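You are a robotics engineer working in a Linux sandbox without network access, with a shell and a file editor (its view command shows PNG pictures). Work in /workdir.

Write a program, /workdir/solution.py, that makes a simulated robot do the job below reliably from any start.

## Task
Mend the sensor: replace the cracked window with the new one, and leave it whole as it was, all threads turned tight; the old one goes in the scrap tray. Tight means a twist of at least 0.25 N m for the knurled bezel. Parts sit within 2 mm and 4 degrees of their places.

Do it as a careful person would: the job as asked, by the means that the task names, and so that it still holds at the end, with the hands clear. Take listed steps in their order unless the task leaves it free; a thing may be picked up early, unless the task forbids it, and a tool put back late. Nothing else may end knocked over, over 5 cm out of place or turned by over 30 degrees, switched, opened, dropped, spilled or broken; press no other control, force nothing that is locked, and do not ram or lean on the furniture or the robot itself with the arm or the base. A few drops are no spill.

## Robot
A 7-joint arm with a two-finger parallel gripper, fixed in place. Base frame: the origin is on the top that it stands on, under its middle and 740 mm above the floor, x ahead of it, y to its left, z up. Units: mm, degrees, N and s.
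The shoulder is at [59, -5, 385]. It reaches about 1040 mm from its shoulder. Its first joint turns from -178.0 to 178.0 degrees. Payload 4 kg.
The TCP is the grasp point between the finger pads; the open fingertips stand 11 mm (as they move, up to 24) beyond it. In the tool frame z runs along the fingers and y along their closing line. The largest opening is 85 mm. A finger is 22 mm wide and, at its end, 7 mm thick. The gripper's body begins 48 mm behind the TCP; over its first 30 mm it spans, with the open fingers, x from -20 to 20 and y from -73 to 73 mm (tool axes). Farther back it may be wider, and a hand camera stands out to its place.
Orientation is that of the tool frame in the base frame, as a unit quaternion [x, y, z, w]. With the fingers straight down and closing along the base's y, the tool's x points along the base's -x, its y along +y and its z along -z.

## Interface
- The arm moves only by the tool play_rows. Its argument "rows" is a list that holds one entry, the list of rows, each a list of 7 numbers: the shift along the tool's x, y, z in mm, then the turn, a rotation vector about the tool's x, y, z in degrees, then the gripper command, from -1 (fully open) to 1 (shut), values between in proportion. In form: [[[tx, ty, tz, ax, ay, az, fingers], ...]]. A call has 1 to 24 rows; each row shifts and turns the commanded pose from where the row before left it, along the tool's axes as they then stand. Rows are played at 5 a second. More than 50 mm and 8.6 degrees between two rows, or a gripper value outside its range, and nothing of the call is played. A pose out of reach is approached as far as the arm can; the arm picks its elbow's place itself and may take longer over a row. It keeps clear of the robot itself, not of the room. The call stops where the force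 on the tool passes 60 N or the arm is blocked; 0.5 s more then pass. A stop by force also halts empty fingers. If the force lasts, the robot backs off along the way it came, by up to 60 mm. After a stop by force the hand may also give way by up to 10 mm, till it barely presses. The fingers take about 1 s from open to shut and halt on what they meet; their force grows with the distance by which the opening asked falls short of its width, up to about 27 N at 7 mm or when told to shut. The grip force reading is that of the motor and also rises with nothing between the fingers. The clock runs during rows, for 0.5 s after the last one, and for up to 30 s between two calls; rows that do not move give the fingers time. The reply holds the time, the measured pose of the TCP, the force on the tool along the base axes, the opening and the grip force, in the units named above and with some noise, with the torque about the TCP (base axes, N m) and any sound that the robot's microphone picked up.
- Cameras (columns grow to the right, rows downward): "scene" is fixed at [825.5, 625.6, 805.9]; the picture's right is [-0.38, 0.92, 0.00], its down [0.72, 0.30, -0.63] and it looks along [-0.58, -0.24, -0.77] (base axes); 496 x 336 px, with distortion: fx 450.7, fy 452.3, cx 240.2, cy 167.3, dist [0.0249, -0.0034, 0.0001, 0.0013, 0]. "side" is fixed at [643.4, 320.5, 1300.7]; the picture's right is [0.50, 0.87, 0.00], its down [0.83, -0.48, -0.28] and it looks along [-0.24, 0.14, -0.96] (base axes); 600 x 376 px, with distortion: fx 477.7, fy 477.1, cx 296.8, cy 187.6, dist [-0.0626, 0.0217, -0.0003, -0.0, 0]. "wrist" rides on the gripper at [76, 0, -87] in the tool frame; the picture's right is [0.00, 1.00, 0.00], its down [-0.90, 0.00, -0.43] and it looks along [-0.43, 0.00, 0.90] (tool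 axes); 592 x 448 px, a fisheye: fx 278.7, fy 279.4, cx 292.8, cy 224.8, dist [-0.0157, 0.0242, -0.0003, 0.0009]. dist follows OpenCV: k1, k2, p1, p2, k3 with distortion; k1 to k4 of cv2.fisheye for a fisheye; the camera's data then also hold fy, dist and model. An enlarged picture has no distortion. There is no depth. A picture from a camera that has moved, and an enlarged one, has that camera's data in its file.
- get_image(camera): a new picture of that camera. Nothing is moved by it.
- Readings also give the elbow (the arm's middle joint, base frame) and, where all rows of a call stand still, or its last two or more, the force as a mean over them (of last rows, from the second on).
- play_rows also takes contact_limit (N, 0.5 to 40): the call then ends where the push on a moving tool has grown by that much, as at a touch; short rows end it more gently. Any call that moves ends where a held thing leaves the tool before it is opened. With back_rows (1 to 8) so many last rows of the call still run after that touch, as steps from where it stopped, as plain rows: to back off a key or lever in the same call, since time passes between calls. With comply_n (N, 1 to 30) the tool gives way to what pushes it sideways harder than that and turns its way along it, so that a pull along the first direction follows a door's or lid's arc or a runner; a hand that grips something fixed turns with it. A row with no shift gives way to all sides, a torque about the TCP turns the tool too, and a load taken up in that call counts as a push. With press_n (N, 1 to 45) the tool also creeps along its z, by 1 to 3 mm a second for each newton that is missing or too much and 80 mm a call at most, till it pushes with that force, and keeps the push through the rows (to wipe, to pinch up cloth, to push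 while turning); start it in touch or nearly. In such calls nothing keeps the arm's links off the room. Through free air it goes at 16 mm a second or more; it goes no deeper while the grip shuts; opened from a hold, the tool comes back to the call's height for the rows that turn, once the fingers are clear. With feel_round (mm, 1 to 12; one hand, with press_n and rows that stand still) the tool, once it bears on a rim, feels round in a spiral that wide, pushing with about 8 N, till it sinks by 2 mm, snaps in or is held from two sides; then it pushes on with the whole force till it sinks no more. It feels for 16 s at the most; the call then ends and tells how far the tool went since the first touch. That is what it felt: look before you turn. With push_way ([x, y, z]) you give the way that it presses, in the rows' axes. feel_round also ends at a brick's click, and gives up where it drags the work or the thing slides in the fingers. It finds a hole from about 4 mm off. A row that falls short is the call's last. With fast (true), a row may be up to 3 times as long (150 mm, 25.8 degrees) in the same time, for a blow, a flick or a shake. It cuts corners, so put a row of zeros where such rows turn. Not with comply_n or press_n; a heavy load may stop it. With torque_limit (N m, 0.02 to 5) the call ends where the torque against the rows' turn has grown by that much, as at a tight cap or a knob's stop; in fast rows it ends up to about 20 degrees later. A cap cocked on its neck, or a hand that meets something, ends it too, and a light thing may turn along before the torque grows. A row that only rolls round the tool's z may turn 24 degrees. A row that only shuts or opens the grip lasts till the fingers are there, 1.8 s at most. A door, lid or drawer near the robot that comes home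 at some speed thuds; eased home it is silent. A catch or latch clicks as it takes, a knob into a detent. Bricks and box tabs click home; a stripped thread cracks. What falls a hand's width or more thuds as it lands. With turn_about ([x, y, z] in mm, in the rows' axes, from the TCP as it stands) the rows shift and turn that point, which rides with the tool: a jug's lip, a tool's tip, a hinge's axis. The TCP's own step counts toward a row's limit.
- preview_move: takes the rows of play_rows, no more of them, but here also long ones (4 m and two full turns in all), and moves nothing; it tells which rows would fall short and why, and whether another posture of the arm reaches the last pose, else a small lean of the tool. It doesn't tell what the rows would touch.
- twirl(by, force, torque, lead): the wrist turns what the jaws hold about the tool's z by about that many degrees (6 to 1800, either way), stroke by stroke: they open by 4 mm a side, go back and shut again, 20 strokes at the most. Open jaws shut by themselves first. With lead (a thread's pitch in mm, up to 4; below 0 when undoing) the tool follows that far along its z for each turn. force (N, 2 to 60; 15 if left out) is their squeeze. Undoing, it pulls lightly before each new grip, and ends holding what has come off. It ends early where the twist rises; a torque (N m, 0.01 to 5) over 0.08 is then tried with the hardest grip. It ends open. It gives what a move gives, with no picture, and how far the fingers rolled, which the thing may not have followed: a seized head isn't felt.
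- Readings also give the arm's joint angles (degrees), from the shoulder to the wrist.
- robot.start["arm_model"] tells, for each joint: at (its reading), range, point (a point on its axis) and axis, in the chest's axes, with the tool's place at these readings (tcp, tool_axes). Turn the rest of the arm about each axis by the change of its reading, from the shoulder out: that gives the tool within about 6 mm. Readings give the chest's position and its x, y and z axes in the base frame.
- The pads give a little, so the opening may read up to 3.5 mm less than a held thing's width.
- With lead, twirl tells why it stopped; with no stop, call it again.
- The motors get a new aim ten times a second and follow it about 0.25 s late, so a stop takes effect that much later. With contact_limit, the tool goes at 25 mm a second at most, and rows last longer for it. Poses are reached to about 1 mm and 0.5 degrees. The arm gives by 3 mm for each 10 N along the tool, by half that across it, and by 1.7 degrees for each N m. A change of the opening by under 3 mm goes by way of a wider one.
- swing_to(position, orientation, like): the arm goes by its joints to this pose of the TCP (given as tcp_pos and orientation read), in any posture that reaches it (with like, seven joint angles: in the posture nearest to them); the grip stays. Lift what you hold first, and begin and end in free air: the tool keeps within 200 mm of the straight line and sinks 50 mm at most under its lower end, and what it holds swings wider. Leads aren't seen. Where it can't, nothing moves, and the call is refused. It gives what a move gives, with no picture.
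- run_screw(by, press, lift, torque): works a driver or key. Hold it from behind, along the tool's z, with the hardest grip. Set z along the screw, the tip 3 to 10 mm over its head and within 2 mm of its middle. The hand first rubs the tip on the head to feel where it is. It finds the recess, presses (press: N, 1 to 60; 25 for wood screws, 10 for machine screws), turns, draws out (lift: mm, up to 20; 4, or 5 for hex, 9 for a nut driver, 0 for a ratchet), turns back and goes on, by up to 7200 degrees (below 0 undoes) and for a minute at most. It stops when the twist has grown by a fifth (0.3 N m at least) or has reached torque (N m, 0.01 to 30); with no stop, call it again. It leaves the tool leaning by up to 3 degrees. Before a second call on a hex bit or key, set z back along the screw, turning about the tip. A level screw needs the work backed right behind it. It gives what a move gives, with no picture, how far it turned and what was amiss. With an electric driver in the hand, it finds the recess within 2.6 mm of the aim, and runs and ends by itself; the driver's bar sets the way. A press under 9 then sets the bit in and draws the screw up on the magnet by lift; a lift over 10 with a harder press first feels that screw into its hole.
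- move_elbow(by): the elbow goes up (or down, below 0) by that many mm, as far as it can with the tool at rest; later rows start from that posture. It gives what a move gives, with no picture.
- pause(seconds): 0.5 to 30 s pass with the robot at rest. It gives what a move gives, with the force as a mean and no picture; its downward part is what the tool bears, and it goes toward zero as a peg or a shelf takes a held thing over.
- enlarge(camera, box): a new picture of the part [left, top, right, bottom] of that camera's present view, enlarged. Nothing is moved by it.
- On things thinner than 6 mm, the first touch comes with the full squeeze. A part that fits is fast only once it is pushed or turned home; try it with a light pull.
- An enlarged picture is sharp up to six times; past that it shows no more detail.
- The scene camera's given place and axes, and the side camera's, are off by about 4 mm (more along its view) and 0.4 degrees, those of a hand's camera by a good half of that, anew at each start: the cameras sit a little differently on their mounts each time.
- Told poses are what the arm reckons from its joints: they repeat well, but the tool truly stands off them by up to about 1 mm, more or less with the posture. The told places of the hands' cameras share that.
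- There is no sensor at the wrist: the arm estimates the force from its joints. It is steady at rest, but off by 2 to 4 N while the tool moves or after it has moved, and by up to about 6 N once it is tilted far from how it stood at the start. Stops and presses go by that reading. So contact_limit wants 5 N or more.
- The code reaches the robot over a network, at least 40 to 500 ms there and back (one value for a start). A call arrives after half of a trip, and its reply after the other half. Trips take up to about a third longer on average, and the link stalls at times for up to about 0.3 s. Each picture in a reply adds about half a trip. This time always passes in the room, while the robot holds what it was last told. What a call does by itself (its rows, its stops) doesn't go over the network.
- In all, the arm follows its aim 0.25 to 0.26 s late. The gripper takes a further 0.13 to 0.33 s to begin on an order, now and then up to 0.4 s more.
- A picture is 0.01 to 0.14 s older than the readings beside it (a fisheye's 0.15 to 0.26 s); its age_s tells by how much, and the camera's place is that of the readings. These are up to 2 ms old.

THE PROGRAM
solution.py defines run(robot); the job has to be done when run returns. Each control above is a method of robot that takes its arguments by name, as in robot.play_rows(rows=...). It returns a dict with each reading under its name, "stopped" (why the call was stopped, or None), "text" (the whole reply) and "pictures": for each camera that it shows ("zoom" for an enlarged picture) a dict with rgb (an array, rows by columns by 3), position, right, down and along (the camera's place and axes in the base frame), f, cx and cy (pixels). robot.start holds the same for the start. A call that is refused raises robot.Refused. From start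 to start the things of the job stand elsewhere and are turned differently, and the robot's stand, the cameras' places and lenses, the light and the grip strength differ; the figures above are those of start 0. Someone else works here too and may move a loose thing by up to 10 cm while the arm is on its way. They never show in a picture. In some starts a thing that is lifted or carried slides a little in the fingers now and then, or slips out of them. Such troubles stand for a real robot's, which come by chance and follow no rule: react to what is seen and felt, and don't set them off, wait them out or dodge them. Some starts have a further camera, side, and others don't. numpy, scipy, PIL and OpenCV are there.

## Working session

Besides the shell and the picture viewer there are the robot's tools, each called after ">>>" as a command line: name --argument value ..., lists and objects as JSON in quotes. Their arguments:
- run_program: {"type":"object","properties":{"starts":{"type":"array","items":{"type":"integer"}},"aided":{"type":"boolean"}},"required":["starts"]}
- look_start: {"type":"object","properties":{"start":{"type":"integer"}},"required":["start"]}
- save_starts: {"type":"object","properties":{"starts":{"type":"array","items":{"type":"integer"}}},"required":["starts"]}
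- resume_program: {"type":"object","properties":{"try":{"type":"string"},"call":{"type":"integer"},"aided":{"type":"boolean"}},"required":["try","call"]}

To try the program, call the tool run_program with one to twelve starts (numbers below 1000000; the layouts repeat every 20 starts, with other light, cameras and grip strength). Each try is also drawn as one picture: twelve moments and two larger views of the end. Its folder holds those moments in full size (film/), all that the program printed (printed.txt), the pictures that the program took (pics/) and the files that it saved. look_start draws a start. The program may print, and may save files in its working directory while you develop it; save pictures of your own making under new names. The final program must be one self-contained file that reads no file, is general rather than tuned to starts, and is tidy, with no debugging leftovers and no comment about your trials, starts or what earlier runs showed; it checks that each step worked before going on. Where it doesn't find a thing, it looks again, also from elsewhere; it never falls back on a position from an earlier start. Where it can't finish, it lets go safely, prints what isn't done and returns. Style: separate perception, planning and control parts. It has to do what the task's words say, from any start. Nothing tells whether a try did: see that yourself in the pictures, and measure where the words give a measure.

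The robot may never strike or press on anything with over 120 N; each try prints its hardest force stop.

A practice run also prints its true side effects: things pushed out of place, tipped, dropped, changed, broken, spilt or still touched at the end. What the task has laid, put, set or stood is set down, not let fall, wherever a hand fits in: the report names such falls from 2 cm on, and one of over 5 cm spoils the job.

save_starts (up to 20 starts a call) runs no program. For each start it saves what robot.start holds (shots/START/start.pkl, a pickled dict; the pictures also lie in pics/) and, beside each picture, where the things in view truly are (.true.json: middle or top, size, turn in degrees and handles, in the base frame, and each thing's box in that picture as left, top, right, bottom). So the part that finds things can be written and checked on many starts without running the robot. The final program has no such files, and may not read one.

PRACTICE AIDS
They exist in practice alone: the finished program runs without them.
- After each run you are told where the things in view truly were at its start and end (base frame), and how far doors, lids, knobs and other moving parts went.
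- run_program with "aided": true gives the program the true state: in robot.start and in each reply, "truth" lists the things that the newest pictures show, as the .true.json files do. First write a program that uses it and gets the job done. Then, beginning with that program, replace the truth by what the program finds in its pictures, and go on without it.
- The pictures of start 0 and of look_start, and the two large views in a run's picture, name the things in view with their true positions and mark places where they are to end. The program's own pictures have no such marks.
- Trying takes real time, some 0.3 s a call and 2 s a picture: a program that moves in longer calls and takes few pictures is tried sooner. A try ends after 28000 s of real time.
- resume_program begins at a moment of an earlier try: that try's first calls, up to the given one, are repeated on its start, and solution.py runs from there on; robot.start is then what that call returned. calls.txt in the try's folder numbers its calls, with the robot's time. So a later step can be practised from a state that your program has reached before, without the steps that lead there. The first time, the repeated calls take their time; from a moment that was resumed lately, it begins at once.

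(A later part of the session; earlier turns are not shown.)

>>> run_program --starts '[0,1,4,6]' --aided true

```text
start 0: the program ran to its end; ended at 199 s after 134 calls; force stops 0; side effects: none; picture: runs/013_start0/film.png
truly, at the start (base frame, mm): new window middle [274.0, 655.0, 8.0], turned -69.0 degrees; seal ring middle [254.0, 453.0, 88.0], turned 45.0 degrees; knurled bezel middle [254.0, 453.0, 83.0], turned 45.0 degrees; cracked window middle [254.0, 453.0, 80.0], turned 45.0 degrees; scrap tray inside top [413.0, 495.0, 4.0], turned 37.0 degrees
truly, at the end (base frame, mm): new window middle [254.0, 453.0, 80.0], turned -75.0 degrees; seal ring middle [254.0, 453.0, 88.0], turned 45.0 degrees; knurled bezel middle [383.0, 319.0, 27.0], turned 46.0 degrees; cracked window middle [414.0, 495.0, 12.0], turned 26.0 degrees; scrap tray inside top [413.0, 495.0, 4.0], turned 37.0 degrees; scrap tray middle [413.0, 495.0, 14.0], turned 37.0 degrees; service leaflet middle [84.0, 702.0, 133.0], turned 46.0 degrees
4.0, 655.0, 112.0], -69.0, 0)]
carried t 151.4 [253.6, 452.5, 133.6] F [0.2, 0.9, -0.4] w 33.6 26.8 j [44, 50, -37, 95, 39, 47, 127] [] [('new ', [254.0, 452.0, 112.0], -74.0, 0)]
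   exact [[0.4, -0.2, 1.0], [0.1, 0.0, 0.6]] [0.1 0.  0.6]
touch -0.0 t 155.7 [254.2, 452.4, 102.5] F [0.0, -0.9, 0.2] w 33.6 27.1 j [45, 53, -34, 96, 41, 43, 126] ['stopped in row 10: the force on the tool changed by as much '] [('new ', [254.0, 452.0, 81.0], -74.0, 0)]
left t 158.2 [254.2, 453.3, 137.9] F [0.7, 1.0, -0.5] w 50.4 0.0 j [44, 50, -37, 95, 39, 47, 128] [] [('new ', [254.0, 452.0, 80.0], -75.0, 0)]
gripped t 167.1 [270.2, 294.0, 23.3] F [-1.08, 1.07, 0.98] w 42.4 26.4 j [46, 52, -10, 122, 56, 10, 105] [] [('seal', [271.0, 295.0, 6.0], 33.0, 0)]
lifted t 170.3 [270.5, 293.8, 127.3] F [-0.8, -0.7, -1.9] w 42.4 26.5 j [31, 40, -32, 121, 44, 29, 117] [] [('seal', [271.0, 294.0, 110.0], 33.0, 0)]
carried t 172.6 [253.2, 454.0, 127.6] F [0.0, -1.0, -0.2] w 42.4 26.7 j [44, 51, -37, 95, 40, 47, 126] [] [('seal', [254.0, 454.0, 110.0], 45.0, 0)]
   exact [[1.1, -0.2, 0.4], [-0.3, -0.2, 0.4], [-0.2, -0.3, 0.4]] [-0.7  0.7  0.7]
touch -0.2 t 178.4 [253.9, 452.9, 105.4] F [-0.2, -0.2, 1.6] w 42.4 26.4 j [45, 53, -35, 96, 42, 44, 125] ['stopped in row 11: the force on the tool changed by as much '] [('seal', [254.0, 453.0, 88.0], 45.0, 0)]
left t 181.0 [254.0, 452.5, 140.8] F [-0.4, 1.0, -0.1] w 58.4 0.0 j [43, 50, -38, 95, 39, 48, 127] [] [('seal', [254.0, 453.0, 88.0], 45.0, 0)]
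gripped t 189.8 [342.5, 365.6, 24.2] F [0.99, -0.21, -0.05] w 54.0 26.4 j [35, 59, -26, 102, 48, 30, 118] [] [('knur', [343.0, 366.0, 15.0], 103.0, 0)]
LOST stopped in row 7: the held thing left the tool; the commanded pose is now the measured one dict_keys(['stopped', 'text', 't', 'tcp_pos', 'orientation', 'ft_force', 'torque', 'grip_width', 'gripper_force', 'joint angles', 'elbow', "joints allow a turn about the tool's z of", 'chest position', 'chest axes', 'stopped in row 7', 'truth', 'pictures'])
lost t 192.6 [342.7, 364.8, 128.1] F [1.2, -0.1, -0.4] w 0.0 19.9 j [30, 48, -34, 102, 39, 42, 126] ['stopped in row 7: the held thing left the tool; the commande'] [('knur', [383.0, 319.0, 27.0], 46.0, 90)]
after loss t 198.3 [342.3, 364.7, 180.9] F [-0.2, -0.5, -0.7] w 84.8 0.0 j [27, 43, -39, 100, 35, 48, 129] [] [('knur', [383.0, 319.0, 27.0], 46.0, 90)]
TILTED t 198.3 [342.3, 364.7, 180.9] F [-0.2, -0.5, -0.7] w 84.8 0.0 j [27, 43, -39, 100, 35, 48, 129] [] [('knur', [383.0, 319.0, 27.0], 46.0, 90)]

start 1: the program crashed; ended at 136 s after 73 calls; force stops 0; side effects: none; picture: runs/013_start1/film.png
truly, at the start (base frame, mm): new window middle [446.0, 279.0, 8.0], turned -138.0 degrees; seal ring middle [550.0, 190.0, 88.0], turned 0.0 degrees; knurled bezel middle [550.0, 190.0, 83.0], turned 0.0 degrees; cracked window middle [550.0, 190.0, 80.0], turned 0.0 degrees; scrap tray inside top [763.0, 105.0, 4.0], turned -24.0 degrees; scrap tray middle [763.0, 105.0, 14.0], turned -24.0 degrees
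truly, at the end (base frame, mm): new window middle [446.0, 279.0, 8.0], turned -138.0 degrees; seal ring middle [550.0, 190.0, 88.0], turned 0.0 degrees; knurled bezel middle [550.0, 190.0, 83.0], turned 40.0 degrees; cracked window middle [550.0, 190.0, 80.0], turned 0.0 degrees; scrap tray inside top [763.0, 105.0, 4.0], turned -24.0 degrees; service leaflet middle [522.0, 495.0, 133.0], turned -18.0 degrees; seal carton middle [170.0, 510.0, 30.0], turned -4.0 degrees; window carton middle [80.0, 340.0, 30.0], turned 7.0 degrees
F [1.2, -0.2, -0.3] w 70.0 0.0 j [50, 63, 54, 80, -53, 63, -32] [] [('knur', [550.0, 190.0, 83.0], 40.0, 0)]
gripped t 110.2 [514.4, 125.6, 105.4] F [1.33, 0.42, -1.5] w 0.0 18.0 j [45, 55, 49, 102, -55, 50, 0] [] [('seal', [550.0, 190.0, 88.0], 0.0, 0)]
lifted t 112.1 [514.6, 125.9, 127.4] F [0.2, 1.0, -1.6] w 0.0 18.5 j [46, 53, 51, 102, -52, 52, -2] [] [('seal', [550.0, 190.0, 88.0], 0.0, 0)]
carried t 114.5 [665.9, 177.2, 126.8] F [0.2, 0.4, -0.8] w 0.0 17.7 j [37, 67, 54, 62, -51, 72, -31] [] [('seal', [550.0, 190.0, 88.0], 0.0, 0)]
touch 1.6 t 119.0 [665.3, 177.5, 25.2] F [0.6, 0.4, 0.4] w 0.0 18.5 j [36, 76, 50, 63, -56, 63, -30] ['stopped in row 10: the force on the tool changed by as much '] [('seal', [550.0, 190.0, 88.0], 0.0, 0)]
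left t 121.9 [665.7, 177.4, 60.7] F [0.8, 0.3, -2.9] w 58.0 0.0 j [37, 73, 51, 63, -54, 65, -30] [] [('seal', [550.0, 190.0, 88.0], 0.0, 0)]
gripped t 130.6 [513.7, 125.7, 102.2] F [1.19, 0.99, -1.24] w 0.0 19.2 j [45, 55, 49, 102, -54, 49, 0] [] [('crac', [550.0, 190.0, 80.0], 0.0, 0)]
lifted t 132.7 [514.2, 125.9, 134.4] F [-0.5, -0.9, -1.8] w 0.0 20.1 j [46, 52, 51, 102, -51, 52, -3] [] [('crac', [550.0, 190.0, 80.0], 0.0, 0)]
carried t 135.7 [380.1, 312.0, 134.0] F [1.0, 0.7, -0.1] w 0.0 19.6 j [79, 52, 56, 107, -55, 52, -39] [] [('crac', [550.0, 190.0, 80.0], 0.0, 0)]
Traceback (most recent call last):
  File "solution.py", line 82, in run
    try: job(h)
         ~~~^^^
  File "solution.py", line 139, in job
    shift('cracked window',h.truth['scrap tray inside']['top'][:2],4)
    ~~~~~^^^^^^^^^^^^^^^^^^^^^^^^^^^^^^^^^^^^^^^^^^^^^^^^^^^^^^^^^^^^
  File "solution.py", line 118, in shift
    put(n,xy,foot,roll,exact); return
    ~~~^^^^^^^^^^^^^^^^^^^^^^
  File "solution.py", line 109, in put
    h.zoom('held '+n,h.p+h.R.apply([0,0,reach(n)-H]),42)
    ~~~~~~^^^^^^^^^^^^^^^^^^^^^^^^^^^^^^^^^^^^^^^^^^^^^^
  File "solution.py", line 77, in zoom
    r=s.r.enlarge(camera='wrist',box=[max(0,int(u-half)),max(0,int(v-half)),min(592,int(u+half)),min(448,int(v+half))]); s.note(r)
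Refused: 601 is not a number from 0 to 448

start 4: the program ran to its end; ended at 358 s after 198 calls; force stops 0; side effects: none; picture: runs/013_start4/film.png
truly, at the start (base frame, mm): new window middle [377.0, 324.0, 8.0], turned -91.0 degrees; seal ring middle [550.0, 190.0, 88.0], turned 0.0 degrees; knurled bezel middle [550.0, 190.0, 83.0], turned 0.0 degrees; cracked window middle [550.0, 190.0, 80.0], turned 0.0 degrees; scrap tray inside top [771.0, 234.0, 4.0], turned 39.0 degrees; service leaflet middle [568.0, 506.0, 133.0], turned -4.0 degrees; scrap tray middle [771.0, 234.0, 14.0], turned 39.0 degrees
truly, at the end (base frame, mm): new window middle [550.0, 190.0, 80.0], turned -115.0 degrees; seal ring middle [551.0, 191.0, 88.0], turned -3.0 degrees; knurled bezel middle [518.0, 111.0, 15.0], turned 93.0 degrees; cracked window middle [773.0, 233.0, 12.0], turned -3.0 degrees; scrap tray inside top [771.0, 234.0, 4.0], turned 39.0 degrees; scrap tray middle [771.0, 234.0, 14.0], turned 39.0 degrees; service leaflet middle [568.0, 506.0, 133.0], turned -4.0 degrees
48.7 32.9 j [-9, 59, -33, 100, 48, 33, 122] [] [('knur', [523.0, 113.0, 15.0], 98.0, 1)]
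LOST stopped in row 4: the held thing left the tool; the commanded pose is now the measured one dict_keys(['stopped', 'text', 't', 'tcp_pos', 'orientation', 'ft_force', 'torque', 'grip_width', 'gripper_force', 'joint angles', 'elbow', "joints allow a turn about the tool's z of", 'chest position', 'chest axes', 'stopped in row 4', 'truth', 'pictures'])
lost t 229.2 [522.5, 111.5, 59.6] F [-0.3, -0.2, 1.0] w 0.0 1.4 j [-7, 57, -33, 99, 47, 37, 121] ['stopped in row 4: the held thing left the tool; the commande'] [('knur', [518.0, 111.0, 15.0], 93.0, 0)]
after loss t 236.0 [522.4, 110.8, 180.2] F [1.3, 0.2, 0.2] w 85.2 0.0 j [-13, 46, -43, 97, 37, 52, 128] [] [('knur', [518.0, 111.0, 15.0], 93.0, 0)]
do t 240.9 [522.2, 110.9, 179.4] F [-0.6, 1.2, 0.1] w 85.2 0.0 j [26, 38, 20, 98, -19, 45, -62] [] [('knur', [518.0, 111.0, 15.0], 93.0, 0)]
do t 252.8 [521.6, 111.0, 179.7] F [-0.9, 1.5, 0.2] w 0.0 26.3 j [8, 38, -6, 98, 4, 43, -83] [] [('knur', [518.0, 111.0, 15.0], 93.0, 0)]
do t 265.7 [521.6, 111.7, 180.3] F [-0.8, -0.3, -0.2] w 0.0 24.5 j [-10, 44, -38, 97, 34, 50, -108] [] [('knur', [518.0, 111.0, 15.0], 93.0, 0)]
do t 279.2 [522.2, 110.9, 179.5] F [-0.3, 0.7, -0.5] w 0.0 27.3 j [-8, 43, -34, 97, 30, 48, -104] [] [('knur', [518.0, 111.0, 15.0], 93.0, 0)]
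do t 292.4 [522.4, 110.4, 178.9] F [1.1, -0.1, -1.4] w 0.0 26.5 j [-9, 43, -35, 97, 31, 49, -105] [] [('knur', [518.0, 111.0, 15.0], 93.0, 0)]
do t 305.5 [522.1, 111.7, 179.3] F [-1.8, 0.9, 0.7] w 0.0 20.8 j [-11, 44, -39, 97, 34, 50, -108] [] [('knur', [518.0, 111.0, 15.0], 93.0, 0)]
lim 0.35 t 320.4 [549.3, 189.4, 179.4] F [-0.5, 1.5, 0.2] w 0.0 25.1 j [-10, 61, -65, 86, 58, 70, 0] [] [('knur', [518.0, 111.0, 15.0], 93.0, 0)]
lim 0.45 t 331.8 [549.4, 189.1, 179.3] F [-1.5, 0.6, 1.1] w 0.0 25.0 j [-10, 61, -65, 86, 58, 70, 0] [] [('knur', [518.0, 111.0, 15.0], 93.0, 0)]
lim 0.6 t 343.2 [549.4, 189.7, 179.9] F [-0.1, -0.5, -0.2] w 0.0 25.4 j [-11, 61, -65, 86, 58, 70, 0] [] [('knur', [518.0, 111.0, 15.0], 93.0, 0)]
lim 0.8 t 354.6 [549.7, 189.3, 179.8] F [0.7, 0.2, -0.3] w 0.0 26.4 j [-11, 61, -65, 86, 58, 70, 0] [] [('knur', [518.0, 111.0, 15.0], 93.0, 0)]
end t 357.8 [549.3, 189.2, 225.6] F [-0.3, 2.0, -0.6] w 80.0 0.0 j [-11, 58, -68, 83, 55, 75, 2] [] [('new ', [550.0, 190.0, 80.0], -115.0, 0), ('seal', [551.0, 191.0, 88.0], -3.0, 0), ('knur', [518.0, 111.0, 15.0], 93.0, 0), ('crac', [773.0, 233.0, 12.0], -3.0, 0)]

start 6: the program crashed; ended at 168 s after 73 calls; force stops 0; side effects: none; picture: runs/013_start6/film.png
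truly, at the start (base frame, mm): new window middle [322.0, 237.0, 8.0], turned 5.0 degrees; seal ring middle [500.0, 190.0, 88.0], turned 0.0 degrees; knurled bezel middle [500.0, 190.0, 83.0], turned 0.0 degrees; cracked window middle [500.0, 190.0, 80.0], turned 0.0 degrees; scrap tray inside top [760.0, 109.0, 4.0], turned -26.0 degrees
truly, at the end (base frame, mm): new window middle [322.0, 237.0, 8.0], turned 5.0 degrees; seal ring middle [500.0, 190.0, 88.0], turned 0.0 degrees; knurled bezel middle [500.0, 190.0, 83.0], turned -1.0 degrees; cracked window middle [500.0, 190.0, 80.0], turned 0.0 degrees; scrap tray inside top [760.0, 109.0, 4.0], turned -26.0 degrees; service leaflet middle [525.0, 523.0, 133.0], turned -5.0 degrees; seal carton middle [120.0, 510.0, 30.0], turned -4.0 degrees; window carton middle [30.0, 340.0, 30.0], turned 7.0 degrees
10.2, -4.9, -8.1] w 69.1 0.1 j [53, 66, 60, 87, -62, 63, -30] [] [('knur', [500.0, 190.0, 83.0], -1.0, 0)]
gripped t 132.4 [479.1, 116.6, 105.7] F [-0.57, -1.27, 2.03] w 0.0 31.4 j [51, 57, 58, 110, -63, 53, 3] [] [('seal', [500.0, 190.0, 88.0], 0.0, 0)]
lifted t 135.1 [479.9, 116.1, 127.9] F [0.0, -0.3, 0.7] w 0.0 31.1 j [52, 55, 61, 109, -60, 55, 1] [] [('seal', [500.0, 190.0, 88.0], 0.0, 0)]
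carried t 137.9 [636.5, 145.7, 127.3] F [-1.3, -0.7, 0.8] w 0.0 31.5 j [41, 67, 61, 73, -58, 72, -28] [] [('seal', [500.0, 190.0, 88.0], 0.0, 0)]
touch 0.2 t 143.7 [636.8, 146.4, 23.8] F [0.1, -1.4, 1.9] w 0.0 31.9 j [39, 76, 56, 73, -64, 63, -25] ['stopped in row 10: the force on the tool changed by as much '] [('seal', [500.0, 190.0, 88.0], 0.0, 0)]
left t 147.5 [636.3, 145.7, 58.9] F [0.3, -1.8, 0.3] w 58.3 0.0 j [40, 72, 57, 74, -62, 65, -26] [] [('seal', [500.0, 190.0, 88.0], 0.0, 0)]
gripped t 160.9 [479.3, 116.3, 101.8] F [-0.21, -0.85, 0.88] w 0.0 30.0 j [51, 57, 57, 110, -63, 51, 3] [] [('crac', [500.0, 190.0, 80.0], 0.0, 0)]
lifted t 163.8 [479.0, 116.9, 133.8] F [0.3, -1.5, -0.7] w 0.0 30.6 j [52, 53, 60, 110, -59, 54, 0] [] [('crac', [500.0, 190.0, 80.0], 0.0, 0)]
carried t 167.5 [335.1, 348.2, 134.5] F [0.2, -2.1, 0.5] w 0.0 30.4 j [90, 56, 64, 108, -61, 58, -49] [] [('crac', [500.0, 190.0, 80.0], 0.0, 0)]
Traceback (most recent call last):
  File "solution.py", line 82, in run
    try: job(h)
         ~~~^^^
  File "solution.py", line 139, in job
    shift('cracked window',h.truth['scrap tray inside']['top'][:2],4)
    ~~~~~^^^^^^^^^^^^^^^^^^^^^^^^^^^^^^^^^^^^^^^^^^^^^^^^^^^^^^^^^^^^
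  File "solution.py", line 118, in shift
    put(n,xy,foot,roll,exact); return
    ~~~^^^^^^^^^^^^^^^^^^^^^^
  File "solution.py", line 109, in put
    h.zoom('held '+n,h.p+h.R.apply([0,0,reach(n)-H]),42)
    ~~~~~~^^^^^^^^^^^^^^^^^^^^^^^^^^^^^^^^^^^^^^^^^^^^^^
  File "solution.py", line 77, in zoom
    r=s.r.enlarge(camera='wrist',box=[max(0,int(u-half)),max(0,int(v-half)),min(592,int(u+half)),min(448,int(v+half))]); s.note(r)
Refused: 579 is not a number from 0 to 448
```

```bash
cd /workdir; for s in 1 6; do head -8 runs/013_start$s/printed.txt | cut -c1-260; echo; done; cut -c1-230 runs/013_start4/printed.txt | head -52 | sed 's/ j \[[^]]*\]//; s/stopped in row .. the force on the tool changed by as much/contact/'
```

```text
!!! t 3.5 [546.2, 98.6, 339.7] F [0.6, -1.1, -0.5] w 85.2 0.0 j [48, 72, 116, 83, -73, 117, -175] ['out of reach, approached as far as the arm can: row 6 (row 6'] []
!!! t 6.3 [544.9, 97.7, 197.6] F [0.8, 0.6, 0.1] w 85.2 0.1 j [49, 88, 113, 95, -86, 113, -175] ['out of reach, approached as far as the arm can: row 1 (row 1'] []
!!! t 21.8 [515.3, 124.8, 181.4] F [0.4, 0.0, -1.1] w 70.4 0.0 j [53, 93, 117, 100, -88, 117, -175] ['out of reach, approached as far as the arm can: row 14 (row '] []
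!!! t 23.1 [514.0, 125.5, 156.0] F [-0.3, 0.3, -0.9] w 70.4 0.1 j [56, 89, 107, 101, -85, 106, -175] ['out of reach, approached as far as the arm can: row 4 (row 4'] []
undo t 29.8 [514.2, 125.7, 155.9] F [0.5, -0.7, -0.4] w 0.0 20.1 j [44, 47, 46, 101, -42, 50, 40] [] [('knur', [550.0, 190.0, 83.0], 0.0, 0)]
undo t 43.5 [514.4, 125.7, 156.6] F [0.7, 0.1, -1.9] w 0.0 18.8 j [45, 47, 48, 101, -44, 51, 42] [] [('knur', [550.0, 190.0, 83.0], 0.0, 0)]
undo t 57.1 [514.2, 125.7, 156.6] F [0.7, -0.3, 0.3] w 0.0 19.5 j [43, 46, 43, 101, -40, 49, 38] [] [('knur', [550.0, 190.0, 83.0], 0.0, 0)]
undo t 70.4 [514.1, 125.2, 157.5] F [-0.6, 0.0, -1.3] w 0.0 20.1 j [42, 46, 43, 101, -40, 49, 38] [] [('knur', [550.0, 190.0, 83.0], 0.0, 0)]

!!! t 4.2 [507.1, 87.8, 339.5] F [0.7, -0.2, 1.5] w 85.1 0.0 j [51, 72, 119, 91, -69, 117, -175] ['out of reach, approached as far as the arm can: row 8 (row 8'] []
!!! t 8.9 [505.5, 85.7, 197.3] F [1.0, -1.3, 1.1] w 85.1 0.1 j [50, 91, 118, 103, -84, 117, -174] ['out of reach, approached as far as the arm can: row 1 (row 1'] []
!!! t 27.4 [480.3, 116.8, 181.8] F [-0.7, -1.2, 1.5] w 70.4 0.0 j [57, 91, 114, 108, -83, 113, -175] ['out of reach, approached as far as the arm can: row 13 (row '] []
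!!! t 29.1 [479.4, 116.7, 157.2] F [0.4, -1.9, 1.5] w 70.4 0.0 j [56, 97, 116, 109, -88, 117, -175] ['out of reach, approached as far as the arm can: row 4 (row 4'] []
undo t 36.6 [479.8, 116.2, 157.6] F [-0.5, -0.2, 0.5] w 0.0 28.6 j [48, 45, 51, 108, -47, 49, 40] [] [('knur', [500.0, 190.0, 83.0], 0.0, 0)]
undo t 52.3 [479.6, 116.4, 157.8] F [-0.8, -0.9, 1.1] w 0.0 28.8 j [48, 45, 51, 108, -47, 49, 41] [] [('knur', [500.0, 190.0, 83.0], 0.0, 0)]
undo t 67.6 [479.5, 116.9, 158.4] F [-1.0, -1.1, -0.8] w 0.0 31.1 j [48, 45, 51, 108, -47, 49, 41] [] [('knur', [500.0, 190.0, 83.0], 0.0, 0)]
undo t 82.9 [479.4, 116.1, 159.2] F [-0.2, -1.0, 0.0] w 0.0 30.1 j [49, 46, 52, 109, -48, 50, 42] [] [('knur', [500.0, 190.0, 83.0], 0.0, 0)]

undo t 32.2 [550.6, 191.5, 93.0] F [2.6, 2.4, 0.6] w 53.3 32.2 [] [('knur', [550.0, 190.0, 84.0], -119.0, 0)]
undo t 44.1 [550.6, 191.5, 93.2] F [0.3, 1.2, -1.8] w 53.9 32.9 [] [('knur', [550.0, 190.0, 85.0], 122.0, 0)]
undo t 56.2 [550.6, 191.4, 93.5] F [-0.1, 3.5, -0.3] w 53.6 33.5 [] [('knur', [550.0, 190.0, 86.0], 2.0, 0)]
undo t 68.4 [550.3, 191.4, 94.0] F [2.2, 1.2, -2.2] w 52.7 33.3 [] [('knur', [550.0, 190.0, 87.0], -117.0, 0)]
undo t 80.8 [550.3, 191.4, 95.3] F [1.9, 2.1, -0.6] w 53.9 33.4 [] [('knur', [550.0, 190.0, 89.0], 123.0, 0)]
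lifted t 83.0 [549.4, 189.3, 125.5] F [-1.3, 0.9, -0.7] w 53.9 33.7 [] [('knur', [549.0, 188.0, 119.0], 123.0, 1)]
carried t 85.2 [549.6, 64.4, 125.0] F [0.0, -0.2, -1.8] w 53.9 32.6 [] [('knur', [548.0, 65.0, 119.0], 59.0, 1)]
touch -3.1 t 90.0 [549.7, 65.0, 21.0] F [-0.4, 0.4, 0.0] w 53.9 33.7 ['stopped in row 10: the force on the tool changed by as much '] [('knur', [548.0, 65.0, 15.0], 60.0, 0)]
left t 92.6 [549.4, 64.7, 55.7] F [0.8, 1.7, 0.0] w 70.1 0.1 [] [('knur', [548.0, 66.0, 15.0], 60.0, 0)]
gripped t 101.8 [548.6, 189.0, 105.4] F [-0.27, 2.78, 1.3] w 42.5 33.0 [] [('seal', [549.0, 189.0, 88.0], 0.0, 0)]
lifted t 103.8 [548.3, 188.7, 127.3] F [0.2, -0.2, 0.1] w 42.5 33.2 [] [('seal', [549.0, 188.0, 110.0], 0.0, 0)]
carried t 106.0 [450.2, 65.0, 128.2] F [0.0, 2.1, 0.4] w 42.5 33.1 [] [('seal', [451.0, 65.0, 111.0], -12.0, 0)]
touch 0.1 t 110.9 [449.6, 64.3, 23.7] F [0.0, 1.0, 1.3] w 42.5 33.0 ['stopped in row 10: the force on the tool changed by as much '] [('seal', [450.0, 64.0, 6.0], -12.0, 0)]
left t 113.5 [449.3, 63.8, 59.2] F [-0.9, 0.2, -0.9] w 58.3 0.1 [] [('seal', [450.0, 64.0, 6.0], -12.0, 0)]
gripped t 123.2 [549.7, 189.3, 102.1] F [-0.16, 1.05, 0.88] w 34.1 34.0 [] [('crac', [550.0, 189.0, 80.0], 0.0, 0)]
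lifted t 125.4 [549.6, 188.7, 134.3] F [-0.1, 0.8, -1.1] w 34.1 34.0 [] [('crac', [550.0, 188.0, 112.0], 0.0, 0)]
carried t 128.5 [771.2, 233.9, 133.7] F [-0.8, -0.3, 0.4] w 34.1 33.8 [] [('crac', [774.0, 234.0, 112.0], -3.0, 8)]
touch 1.8 t 133.2 [771.3, 233.9, 36.3] F [-1.5, 0.3, 1.6] w 34.1 34.2 ['contact a'] [('crac', [774.0, 233.0, 14.0], -3.0, 8)]
left t 136.0 [771.0, 233.4, 71.2] F [0.4, -0.4, 0.1] w 50.5 0.1 [] [('crac', [773.0, 233.0, 12.0], -3.0, 0)]
gripped t 149.3 [376.2, 323.8, 30.8] F [-1.44, 0.57, 0.56] w 34.1 33.7 [] [('new ', [377.0, 324.0, 8.0], -91.0, 0)]
lifted t 152.6 [376.8, 323.7, 134.1] F [-0.4, 1.3, 0.3] w 34.1 33.9 [] [('new ', [378.0, 324.0, 112.0], -91.0, 0)]
carried t 155.6 [550.1, 189.1, 134.6] F [-1.5, 1.7, -0.2] w 34.1 33.9 [] [('new ', [551.0, 189.0, 112.0], -115.0, 0)]
   exact [[0.1, -0.1, 0.0]] [ 0.1 -0.1  0. ]
touch 0.3 t 159.2 [549.8, 189.9, 102.8] F [-0.6, -0.2, 2.3] w 34.1 34.0 ['contact a'] [('new ', [551.0, 190.0, 80.0], -115.0, 0)]
left t 161.8 [549.4, 190.0, 138.0] F [-0.8, -0.2, -0.9] w 50.5 0.0 [] [('new ', [551.0, 190.0, 80.0], -115.0, 0)]
gripped t 171.2 [449.8, 64.2, 23.8] F [-1.0, 0.31, 0.62] w 42.5 33.0 [] [('seal', [450.0, 64.0, 6.0], -12.0, 0)]
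lifted t 174.4 [449.8, 64.0, 127.4] F [-0.5, 1.4, -1.5] w 42.5 32.9 [] [('seal', [451.0, 64.0, 110.0], -12.0, 0)]
carried t 177.0 [549.9, 190.3, 126.6] F [-1.2, 2.1, -0.2] w 42.5 32.7 [] [('seal', [551.0, 190.0, 109.0], 0.0, 0)]
   exact [[0.1, 0.3, 0.1], [0.1, 0.3, 0.2], [-0.3, -1.0, 0.5]] [ 0.4 -0.1  0.6]
touch 0.0 t 183.1 [549.7, 189.4, 105.6] F [0.0, 0.9, 2.1] w 42.5 32.9 ['stopped in row 11: the force on the tool changed by as much '] [('seal', [550.0, 189.0, 88.0], 0.0, 0)]
left t 185.9 [549.9, 189.9, 140.4] F [-0.1, 0.5, -0.6] w 58.3 0.1 [] [('seal', [550.0, 189.0, 88.0], 0.0, 0)]
gripped t 195.1 [547.9, 65.9, 24.0] F [-0.28, 0.7, -0.2] w 53.6 32.8 [] [('knur', [548.0, 66.0, 15.0], 60.0, 0)]
LOST stopped in row 7: the held thing left the tool; the commanded pose is now the measured one dict_keys(['stopped', 'text', 't', 'tcp_pos', 'orientation', 'ft_force', 'torque', 'grip_width', 'gripper_force', 'joint angles', 'elb
lost t 197.6 [548.5, 66.3, 128.7] F [-0.4, 1.4, 0.4] w 0.0 11.0 ['stopped in row 7: the held thing left the tool; the commande'] [('knur', [520.0, 112.0, 15.0], 92.0, 0)]
after loss t 203.4 [548.2, 66.6, 180.1] F [0.1, 0.0, -0.7] w 84.9 0.1 [] [('knur', [520.0, 112.0, 15.0], 92.0, 0)]
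gripped t 212.7 [519.9, 109.1, 46.4] F [-16.29, -12.75, 43.77] w 54.2 28.1 [] [('knur', [521.0, 108.0, 17.0], 93.0, 6)]
LOST stopped in row 4: the held thing left the tool; the commanded pose is now the measured one dict_keys(['stopped', 'text', 't', 'tcp_pos', 'orientation', 'ft_force', 'torque', 'grip_width', 'gripper_force', 'joint angles', 'elb
lost t 214.1 [520.1, 113.4, 62.2] F [-1.9, 0.4, 0.3] w 0.0 10.4 ['stopped in row 4: the held thing left the tool; the commande'] [('knur', [523.0, 113.0, 15.0], 98.0, 0)]
after loss t 220.4 [520.2, 112.6, 179.2] F [-1.2, -0.2, -0.5] w 84.3 0.1 [] [('knur', [523.0, 113.0, 15.0], 98.0, 0)]
gripped t 227.8 [525.1, 110.5, 47.7] F [-13.67, -14.23, 49.7] w 48.7 32.9 [] [('knur', [523.0, 113.0, 15.0], 98.0, 1)]
LOST stopped in row 4: the held thing left the tool; the commanded pose is now the measured one dict_keys(['stopped', 'text', 't', 'tcp_pos', 'orientation', 'ft_force', 'torque', 'grip_width', 'gripper_force', 'joint angles', 'elb
lost t 229.2 [522.5, 111.5, 59.6] F [-0.3, -0.2, 1.0] w 0.0 1.4 ['stopped in row 4: the held thing left the tool; the commande'] [('knur', [518.0, 111.0, 15.0], 93.0, 0)]
after loss t 236.0 [522.4, 110.8, 180.2] F [1.3, 0.2, 0.2] w 85.2 0.0 [] [('knur', [518.0, 111.0, 15.0], 93.0, 0)]
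do t 240.9 [522.2, 110.9, 179.4] F [-0.6, 1.2, 0.1] w 85.2 0.0 [] [('knur', [518.0, 111.0, 15.0], 93.0, 0)]
do t 252.8 [521.6, 111.0, 179.7] F [-0.9, 1.5, 0.2] w 0.0 26.3 [] [('knur', [518.0, 111.0, 15.0], 93.0, 0)]
do t 265.7 [521.6, 111.7, 180.3] F [-0.8, -0.3, -0.2] w 0.0 24.5 [] [('knur', [518.0, 111.0, 15.0], 93.0, 0)]
do t 279.2 [522.2, 110.9, 179.5] F [-0.3, 0.7, -0.5] w 0.0 27.3 [] [('knur', [518.0, 111.0, 15.0], 93.0, 0)]
do t 292.4 [522.4, 110.4, 178.9] F [1.1, -0.1, -1.4] w 0.0 26.5 [] [('knur', [518.0, 111.0, 15.0], 93.0, 0)]
do t 305.5 [522.1, 111.7, 179.3] F [-1.8, 0.9, 0.7] w 0.0 20.8 [] [('knur', [518.0, 111.0, 15.0], 93.0, 0)]
lim 0.35 t 320.4 [549.3, 189.4, 179.4] F [-0.5, 1.5, 0.2] w 0.0 25.1 [] [('knur', [518.0, 111.0, 15.0], 93.0, 0)]
lim 0.45 t 331.8 [549.4, 189.1, 179.3] F [-1.5, 0.6, 1.1] w 0.0 25.0 [] [('knur', [518.0, 111.0, 15.0], 93.0, 0)]
lim 0.6 t 343.2 [549.4, 189.7, 179.9] F [-0.1, -0.5, -0.2] w 0.0 25.4 [] [('knur', [518.0, 111.0, 15.0], 93.0, 0)]
```

View /workdir/runs/013_start0/film.png

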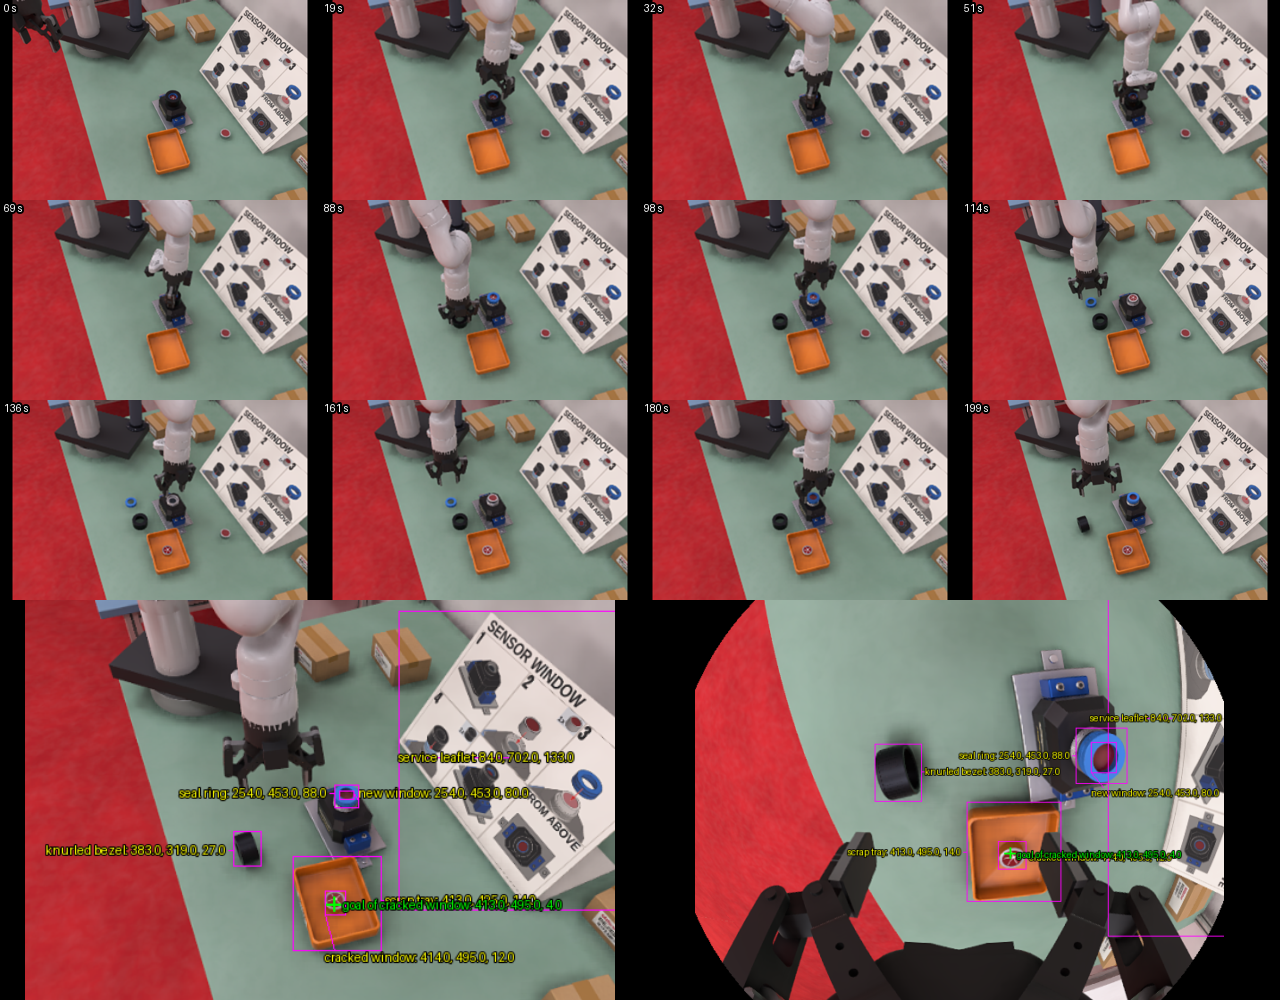

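```bash
cd /workdir; python3 - <<'E'
import pickle
for s in range(0,24):
    d=pickle.load(open(f'shots/{s}/start.pkl','rb')); print(s,d['joint angles'],d['elbow'],d['tcp_pos'])
E
ls -la runs/013_start0; grep -c . runs/013_start0/printed.txt; grep -E 'carried|touch|lifted' runs/013_start0/printed.txt | sed 's/ j \[[^]]*\]//; s/stopped in row .*: the force on the tool changed by as much/contact/' | head -9
```

```text
0 [-15.6, 19.9, -47.4, 100.4, 15.9, 66.6, 143.6] [192.1, -45.0, 782.0] [420.9, 132.2, 349.3]
1 [39.7, 49.2, 83.4, 87.8, -49.0, 86.4, -135.7] [315.0, 197.9, 655.0] [543.0, -17.9, 320.9]
2 [-22.0, 45.0, -57.6, 84.5, 38.9, 71.9, 139.9] [329.2, -117.9, 686.0] [555.8, 80.0, 283.3]
3 [32.0, 17.5, -12.9, 94.8, 4.2, 68.2, 134.1] [169.0, 62.0, 786.0] [367.9, 276.1, 360.4]
4 [12.2, 38.6, -28.5, 81.4, 19.2, 64.7, 136.1] [315.1, 49.0, 716.0] [517.9, 251.2, 274.5]
5 [42.1, 30.0, -10.2, 80.7, 5.4, 69.7, 127.2] [219.1, 136.0, 749.9] [392.7, 376.0, 331.9]
6 [11.4, 34.0, 45.8, 88.8, -25.6, 68.1, -140.9] [296.0, 40.1, 731.2] [525.3, -138.7, 301.8]
7 [25.9, 28.0, -15.8, 78.2, 7.6, 74.8, 138.0] [239.0, 81.2, 757.0] [460.5, 288.9, 366.4]
8 [18.2, 34.9, 44.2, 91.0, -26.2, 64.9, -147.8] [295.0, 70.1, 727.1] [538.2, -76.1, 281.9]
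9 [-33.1, 41.5, -67.3, 94.7, 40.2, 71.5, 137.3] [284.9, -158.1, 703.9] [501.9, 49.3, 298.5]
10 [21.6, 35.1, 44.8, 91.0, -26.5, 65.0, -150.6] [291.0, 82.8, 727.0] [541.1, -50.7, 281.9]
11 [-39.6, 44.1, -70.4, 93.8, 43.2, 73.6, 141.2] [275.9, -192.1, 691.0] [509.7, 1.8, 297.1]
12 [8.3, 37.3, 44.0, 87.9, -27.5, 65.9, -138.9] [316.9, 29.8, 716.8] [536.6, -153.0, 276.6]
13 [-11.5, 20.3, -43.0, 94.6, 14.5, 70.8, 145.3] [197.0, -35.0, 780.8] [439.1, 138.7, 369.9]
14 [-42.0, 35.4, -79.5, 94.3, 35.3, 80.4, 138.0] [229.9, -167.0, 731.9] [457.8, 44.4, 373.4]
15 [-38.8, 45.7, -71.0, 83.9, 43.4, 80.9, 146.5] [286.1, -193.1, 683.0] [542.8, -18.2, 328.2]
16 [-3.5, 33.9, -42.4, 81.3, 23.2, 73.5, 139.4] [290.0, -21.1, 736.9] [517.2, 179.8, 341.3]
17 [46.1, 32.7, -10.6, 84.0, 6.4, 63.8, 122.0] [221.0, 159.0, 739.0] [365.5, 402.3, 292.0]
18 [3.4, 30.1, 41.7, 82.7, -20.2, 74.7, -140.3] [275.0, 5.9, 747.0] [512.4, -183.6, 352.8]
19 [47.3, 31.4, -10.1, 81.6, 5.6, 67.5, 121.9] [212.0, 157.1, 744.9] [359.8, 407.1, 315.4]
20 [18.6, 30.0, -23.3, 81.6, 12.2, 70.8, 136.9] [258.9, 61.0, 749.9] [472.5, 268.6, 339.1]
21 [-24.0, 21.8, -52.7, 93.1, 17.9, 74.0, 148.3] [195.9, -68.9, 777.2] [450.0, 95.6, 383.0]
22 [26.1, 27.4, -13.7, 77.1, 6.4, 76.2, 140.1] [235.1, 79.9, 759.1] [465.2, 281.0, 376.0]
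23 [76.6, 22.9, -7.1, 91.7, 3.0, 65.5, 95.5] [103.0, 157.0, 773.1] [124.4, 443.4, 333.3]
total 30480
drwxr-xr-x  4 agent agent     4096 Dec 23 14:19 .
drwxr-xr-x 16 agent agent     4096 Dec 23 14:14 ..
-rw-r--r--  1 agent agent     2735 Jan  1  1970 calls.txt
drwxr-xr-x  2 agent agent     4096 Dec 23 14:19 film
-rw-r--r--  1 agent agent  1419935 Jan  1  1970 film.png
drwxr-xr-x  2 agent agent     4096 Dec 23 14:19 pics
-rw-r--r--  1 agent agent     5741 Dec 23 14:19 printed.txt
-rw-r--r--  1 agent agent 29747214 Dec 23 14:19 shots.pkl
-rw-r--r--  1 agent agent     8936 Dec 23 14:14 solution.py
36
lifted t 83.5 [254.5, 452.5, 124.8] F [0.5, 0.6, 0.3] w 54.0 25.9 [] [('knur', [255.0, 453.0, 118.0], 167.0, 0)]
carried t 85.8 [342.6, 364.5, 125.5] F [-0.6, -0.1, -2.0] w 54.0 26.2 [] [('knur', [343.0, 365.0, 118.0], 103.0, 0)]
touch -2.1 t 90.4 [342.8, 364.6, 22.0] F [0.0, -1.1, 0.0] w 54.0 25.8 ['contact '] [('knur', [343.0, 365.0, 15.0], 103.0, 0)]
lifted t 103.8 [253.6, 453.8, 127.2] F [0.6, -0.8, -0.1] w 42.4 26.3 [] [('seal', [253.0, 454.0, 110.0], 45.0, 0)]
carried t 106.2 [272.6, 293.4, 128.0] F [-0.4, -0.3, -0.1] w 42.4 26.2 [] [('seal', [272.0, 293.0, 111.0], 33.0, 0)]
touch 0.1 t 110.8 [271.9, 293.6, 23.7] F [0.4, 0.0, -0.4] w 42.4 27.0 ['contact '] [('seal', [271.0, 294.0, 6.0], 33.0, 0)]
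lifted t 123.9 [253.8, 452.9, 134.2] F [0.2, -1.1, -0.8] w 33.6 26.5 [] [('crac', [254.0, 453.0, 112.0], 39.0, 0)]
carried t 126.4 [413.0, 494.8, 134.7] F [0.7, -0.5, 0.8] w 33.6 27.0 [] [('crac', [414.0, 495.0, 112.0], 26.0, 0)]
touch 0.6 t 131.0 [412.9, 495.2, 35.1] F [-0.7, -0.6, 1.4] w 33.6 26.8 ['contact '] [('crac', [413.0, 495.0, 12.0], 26.0, 0)]
```

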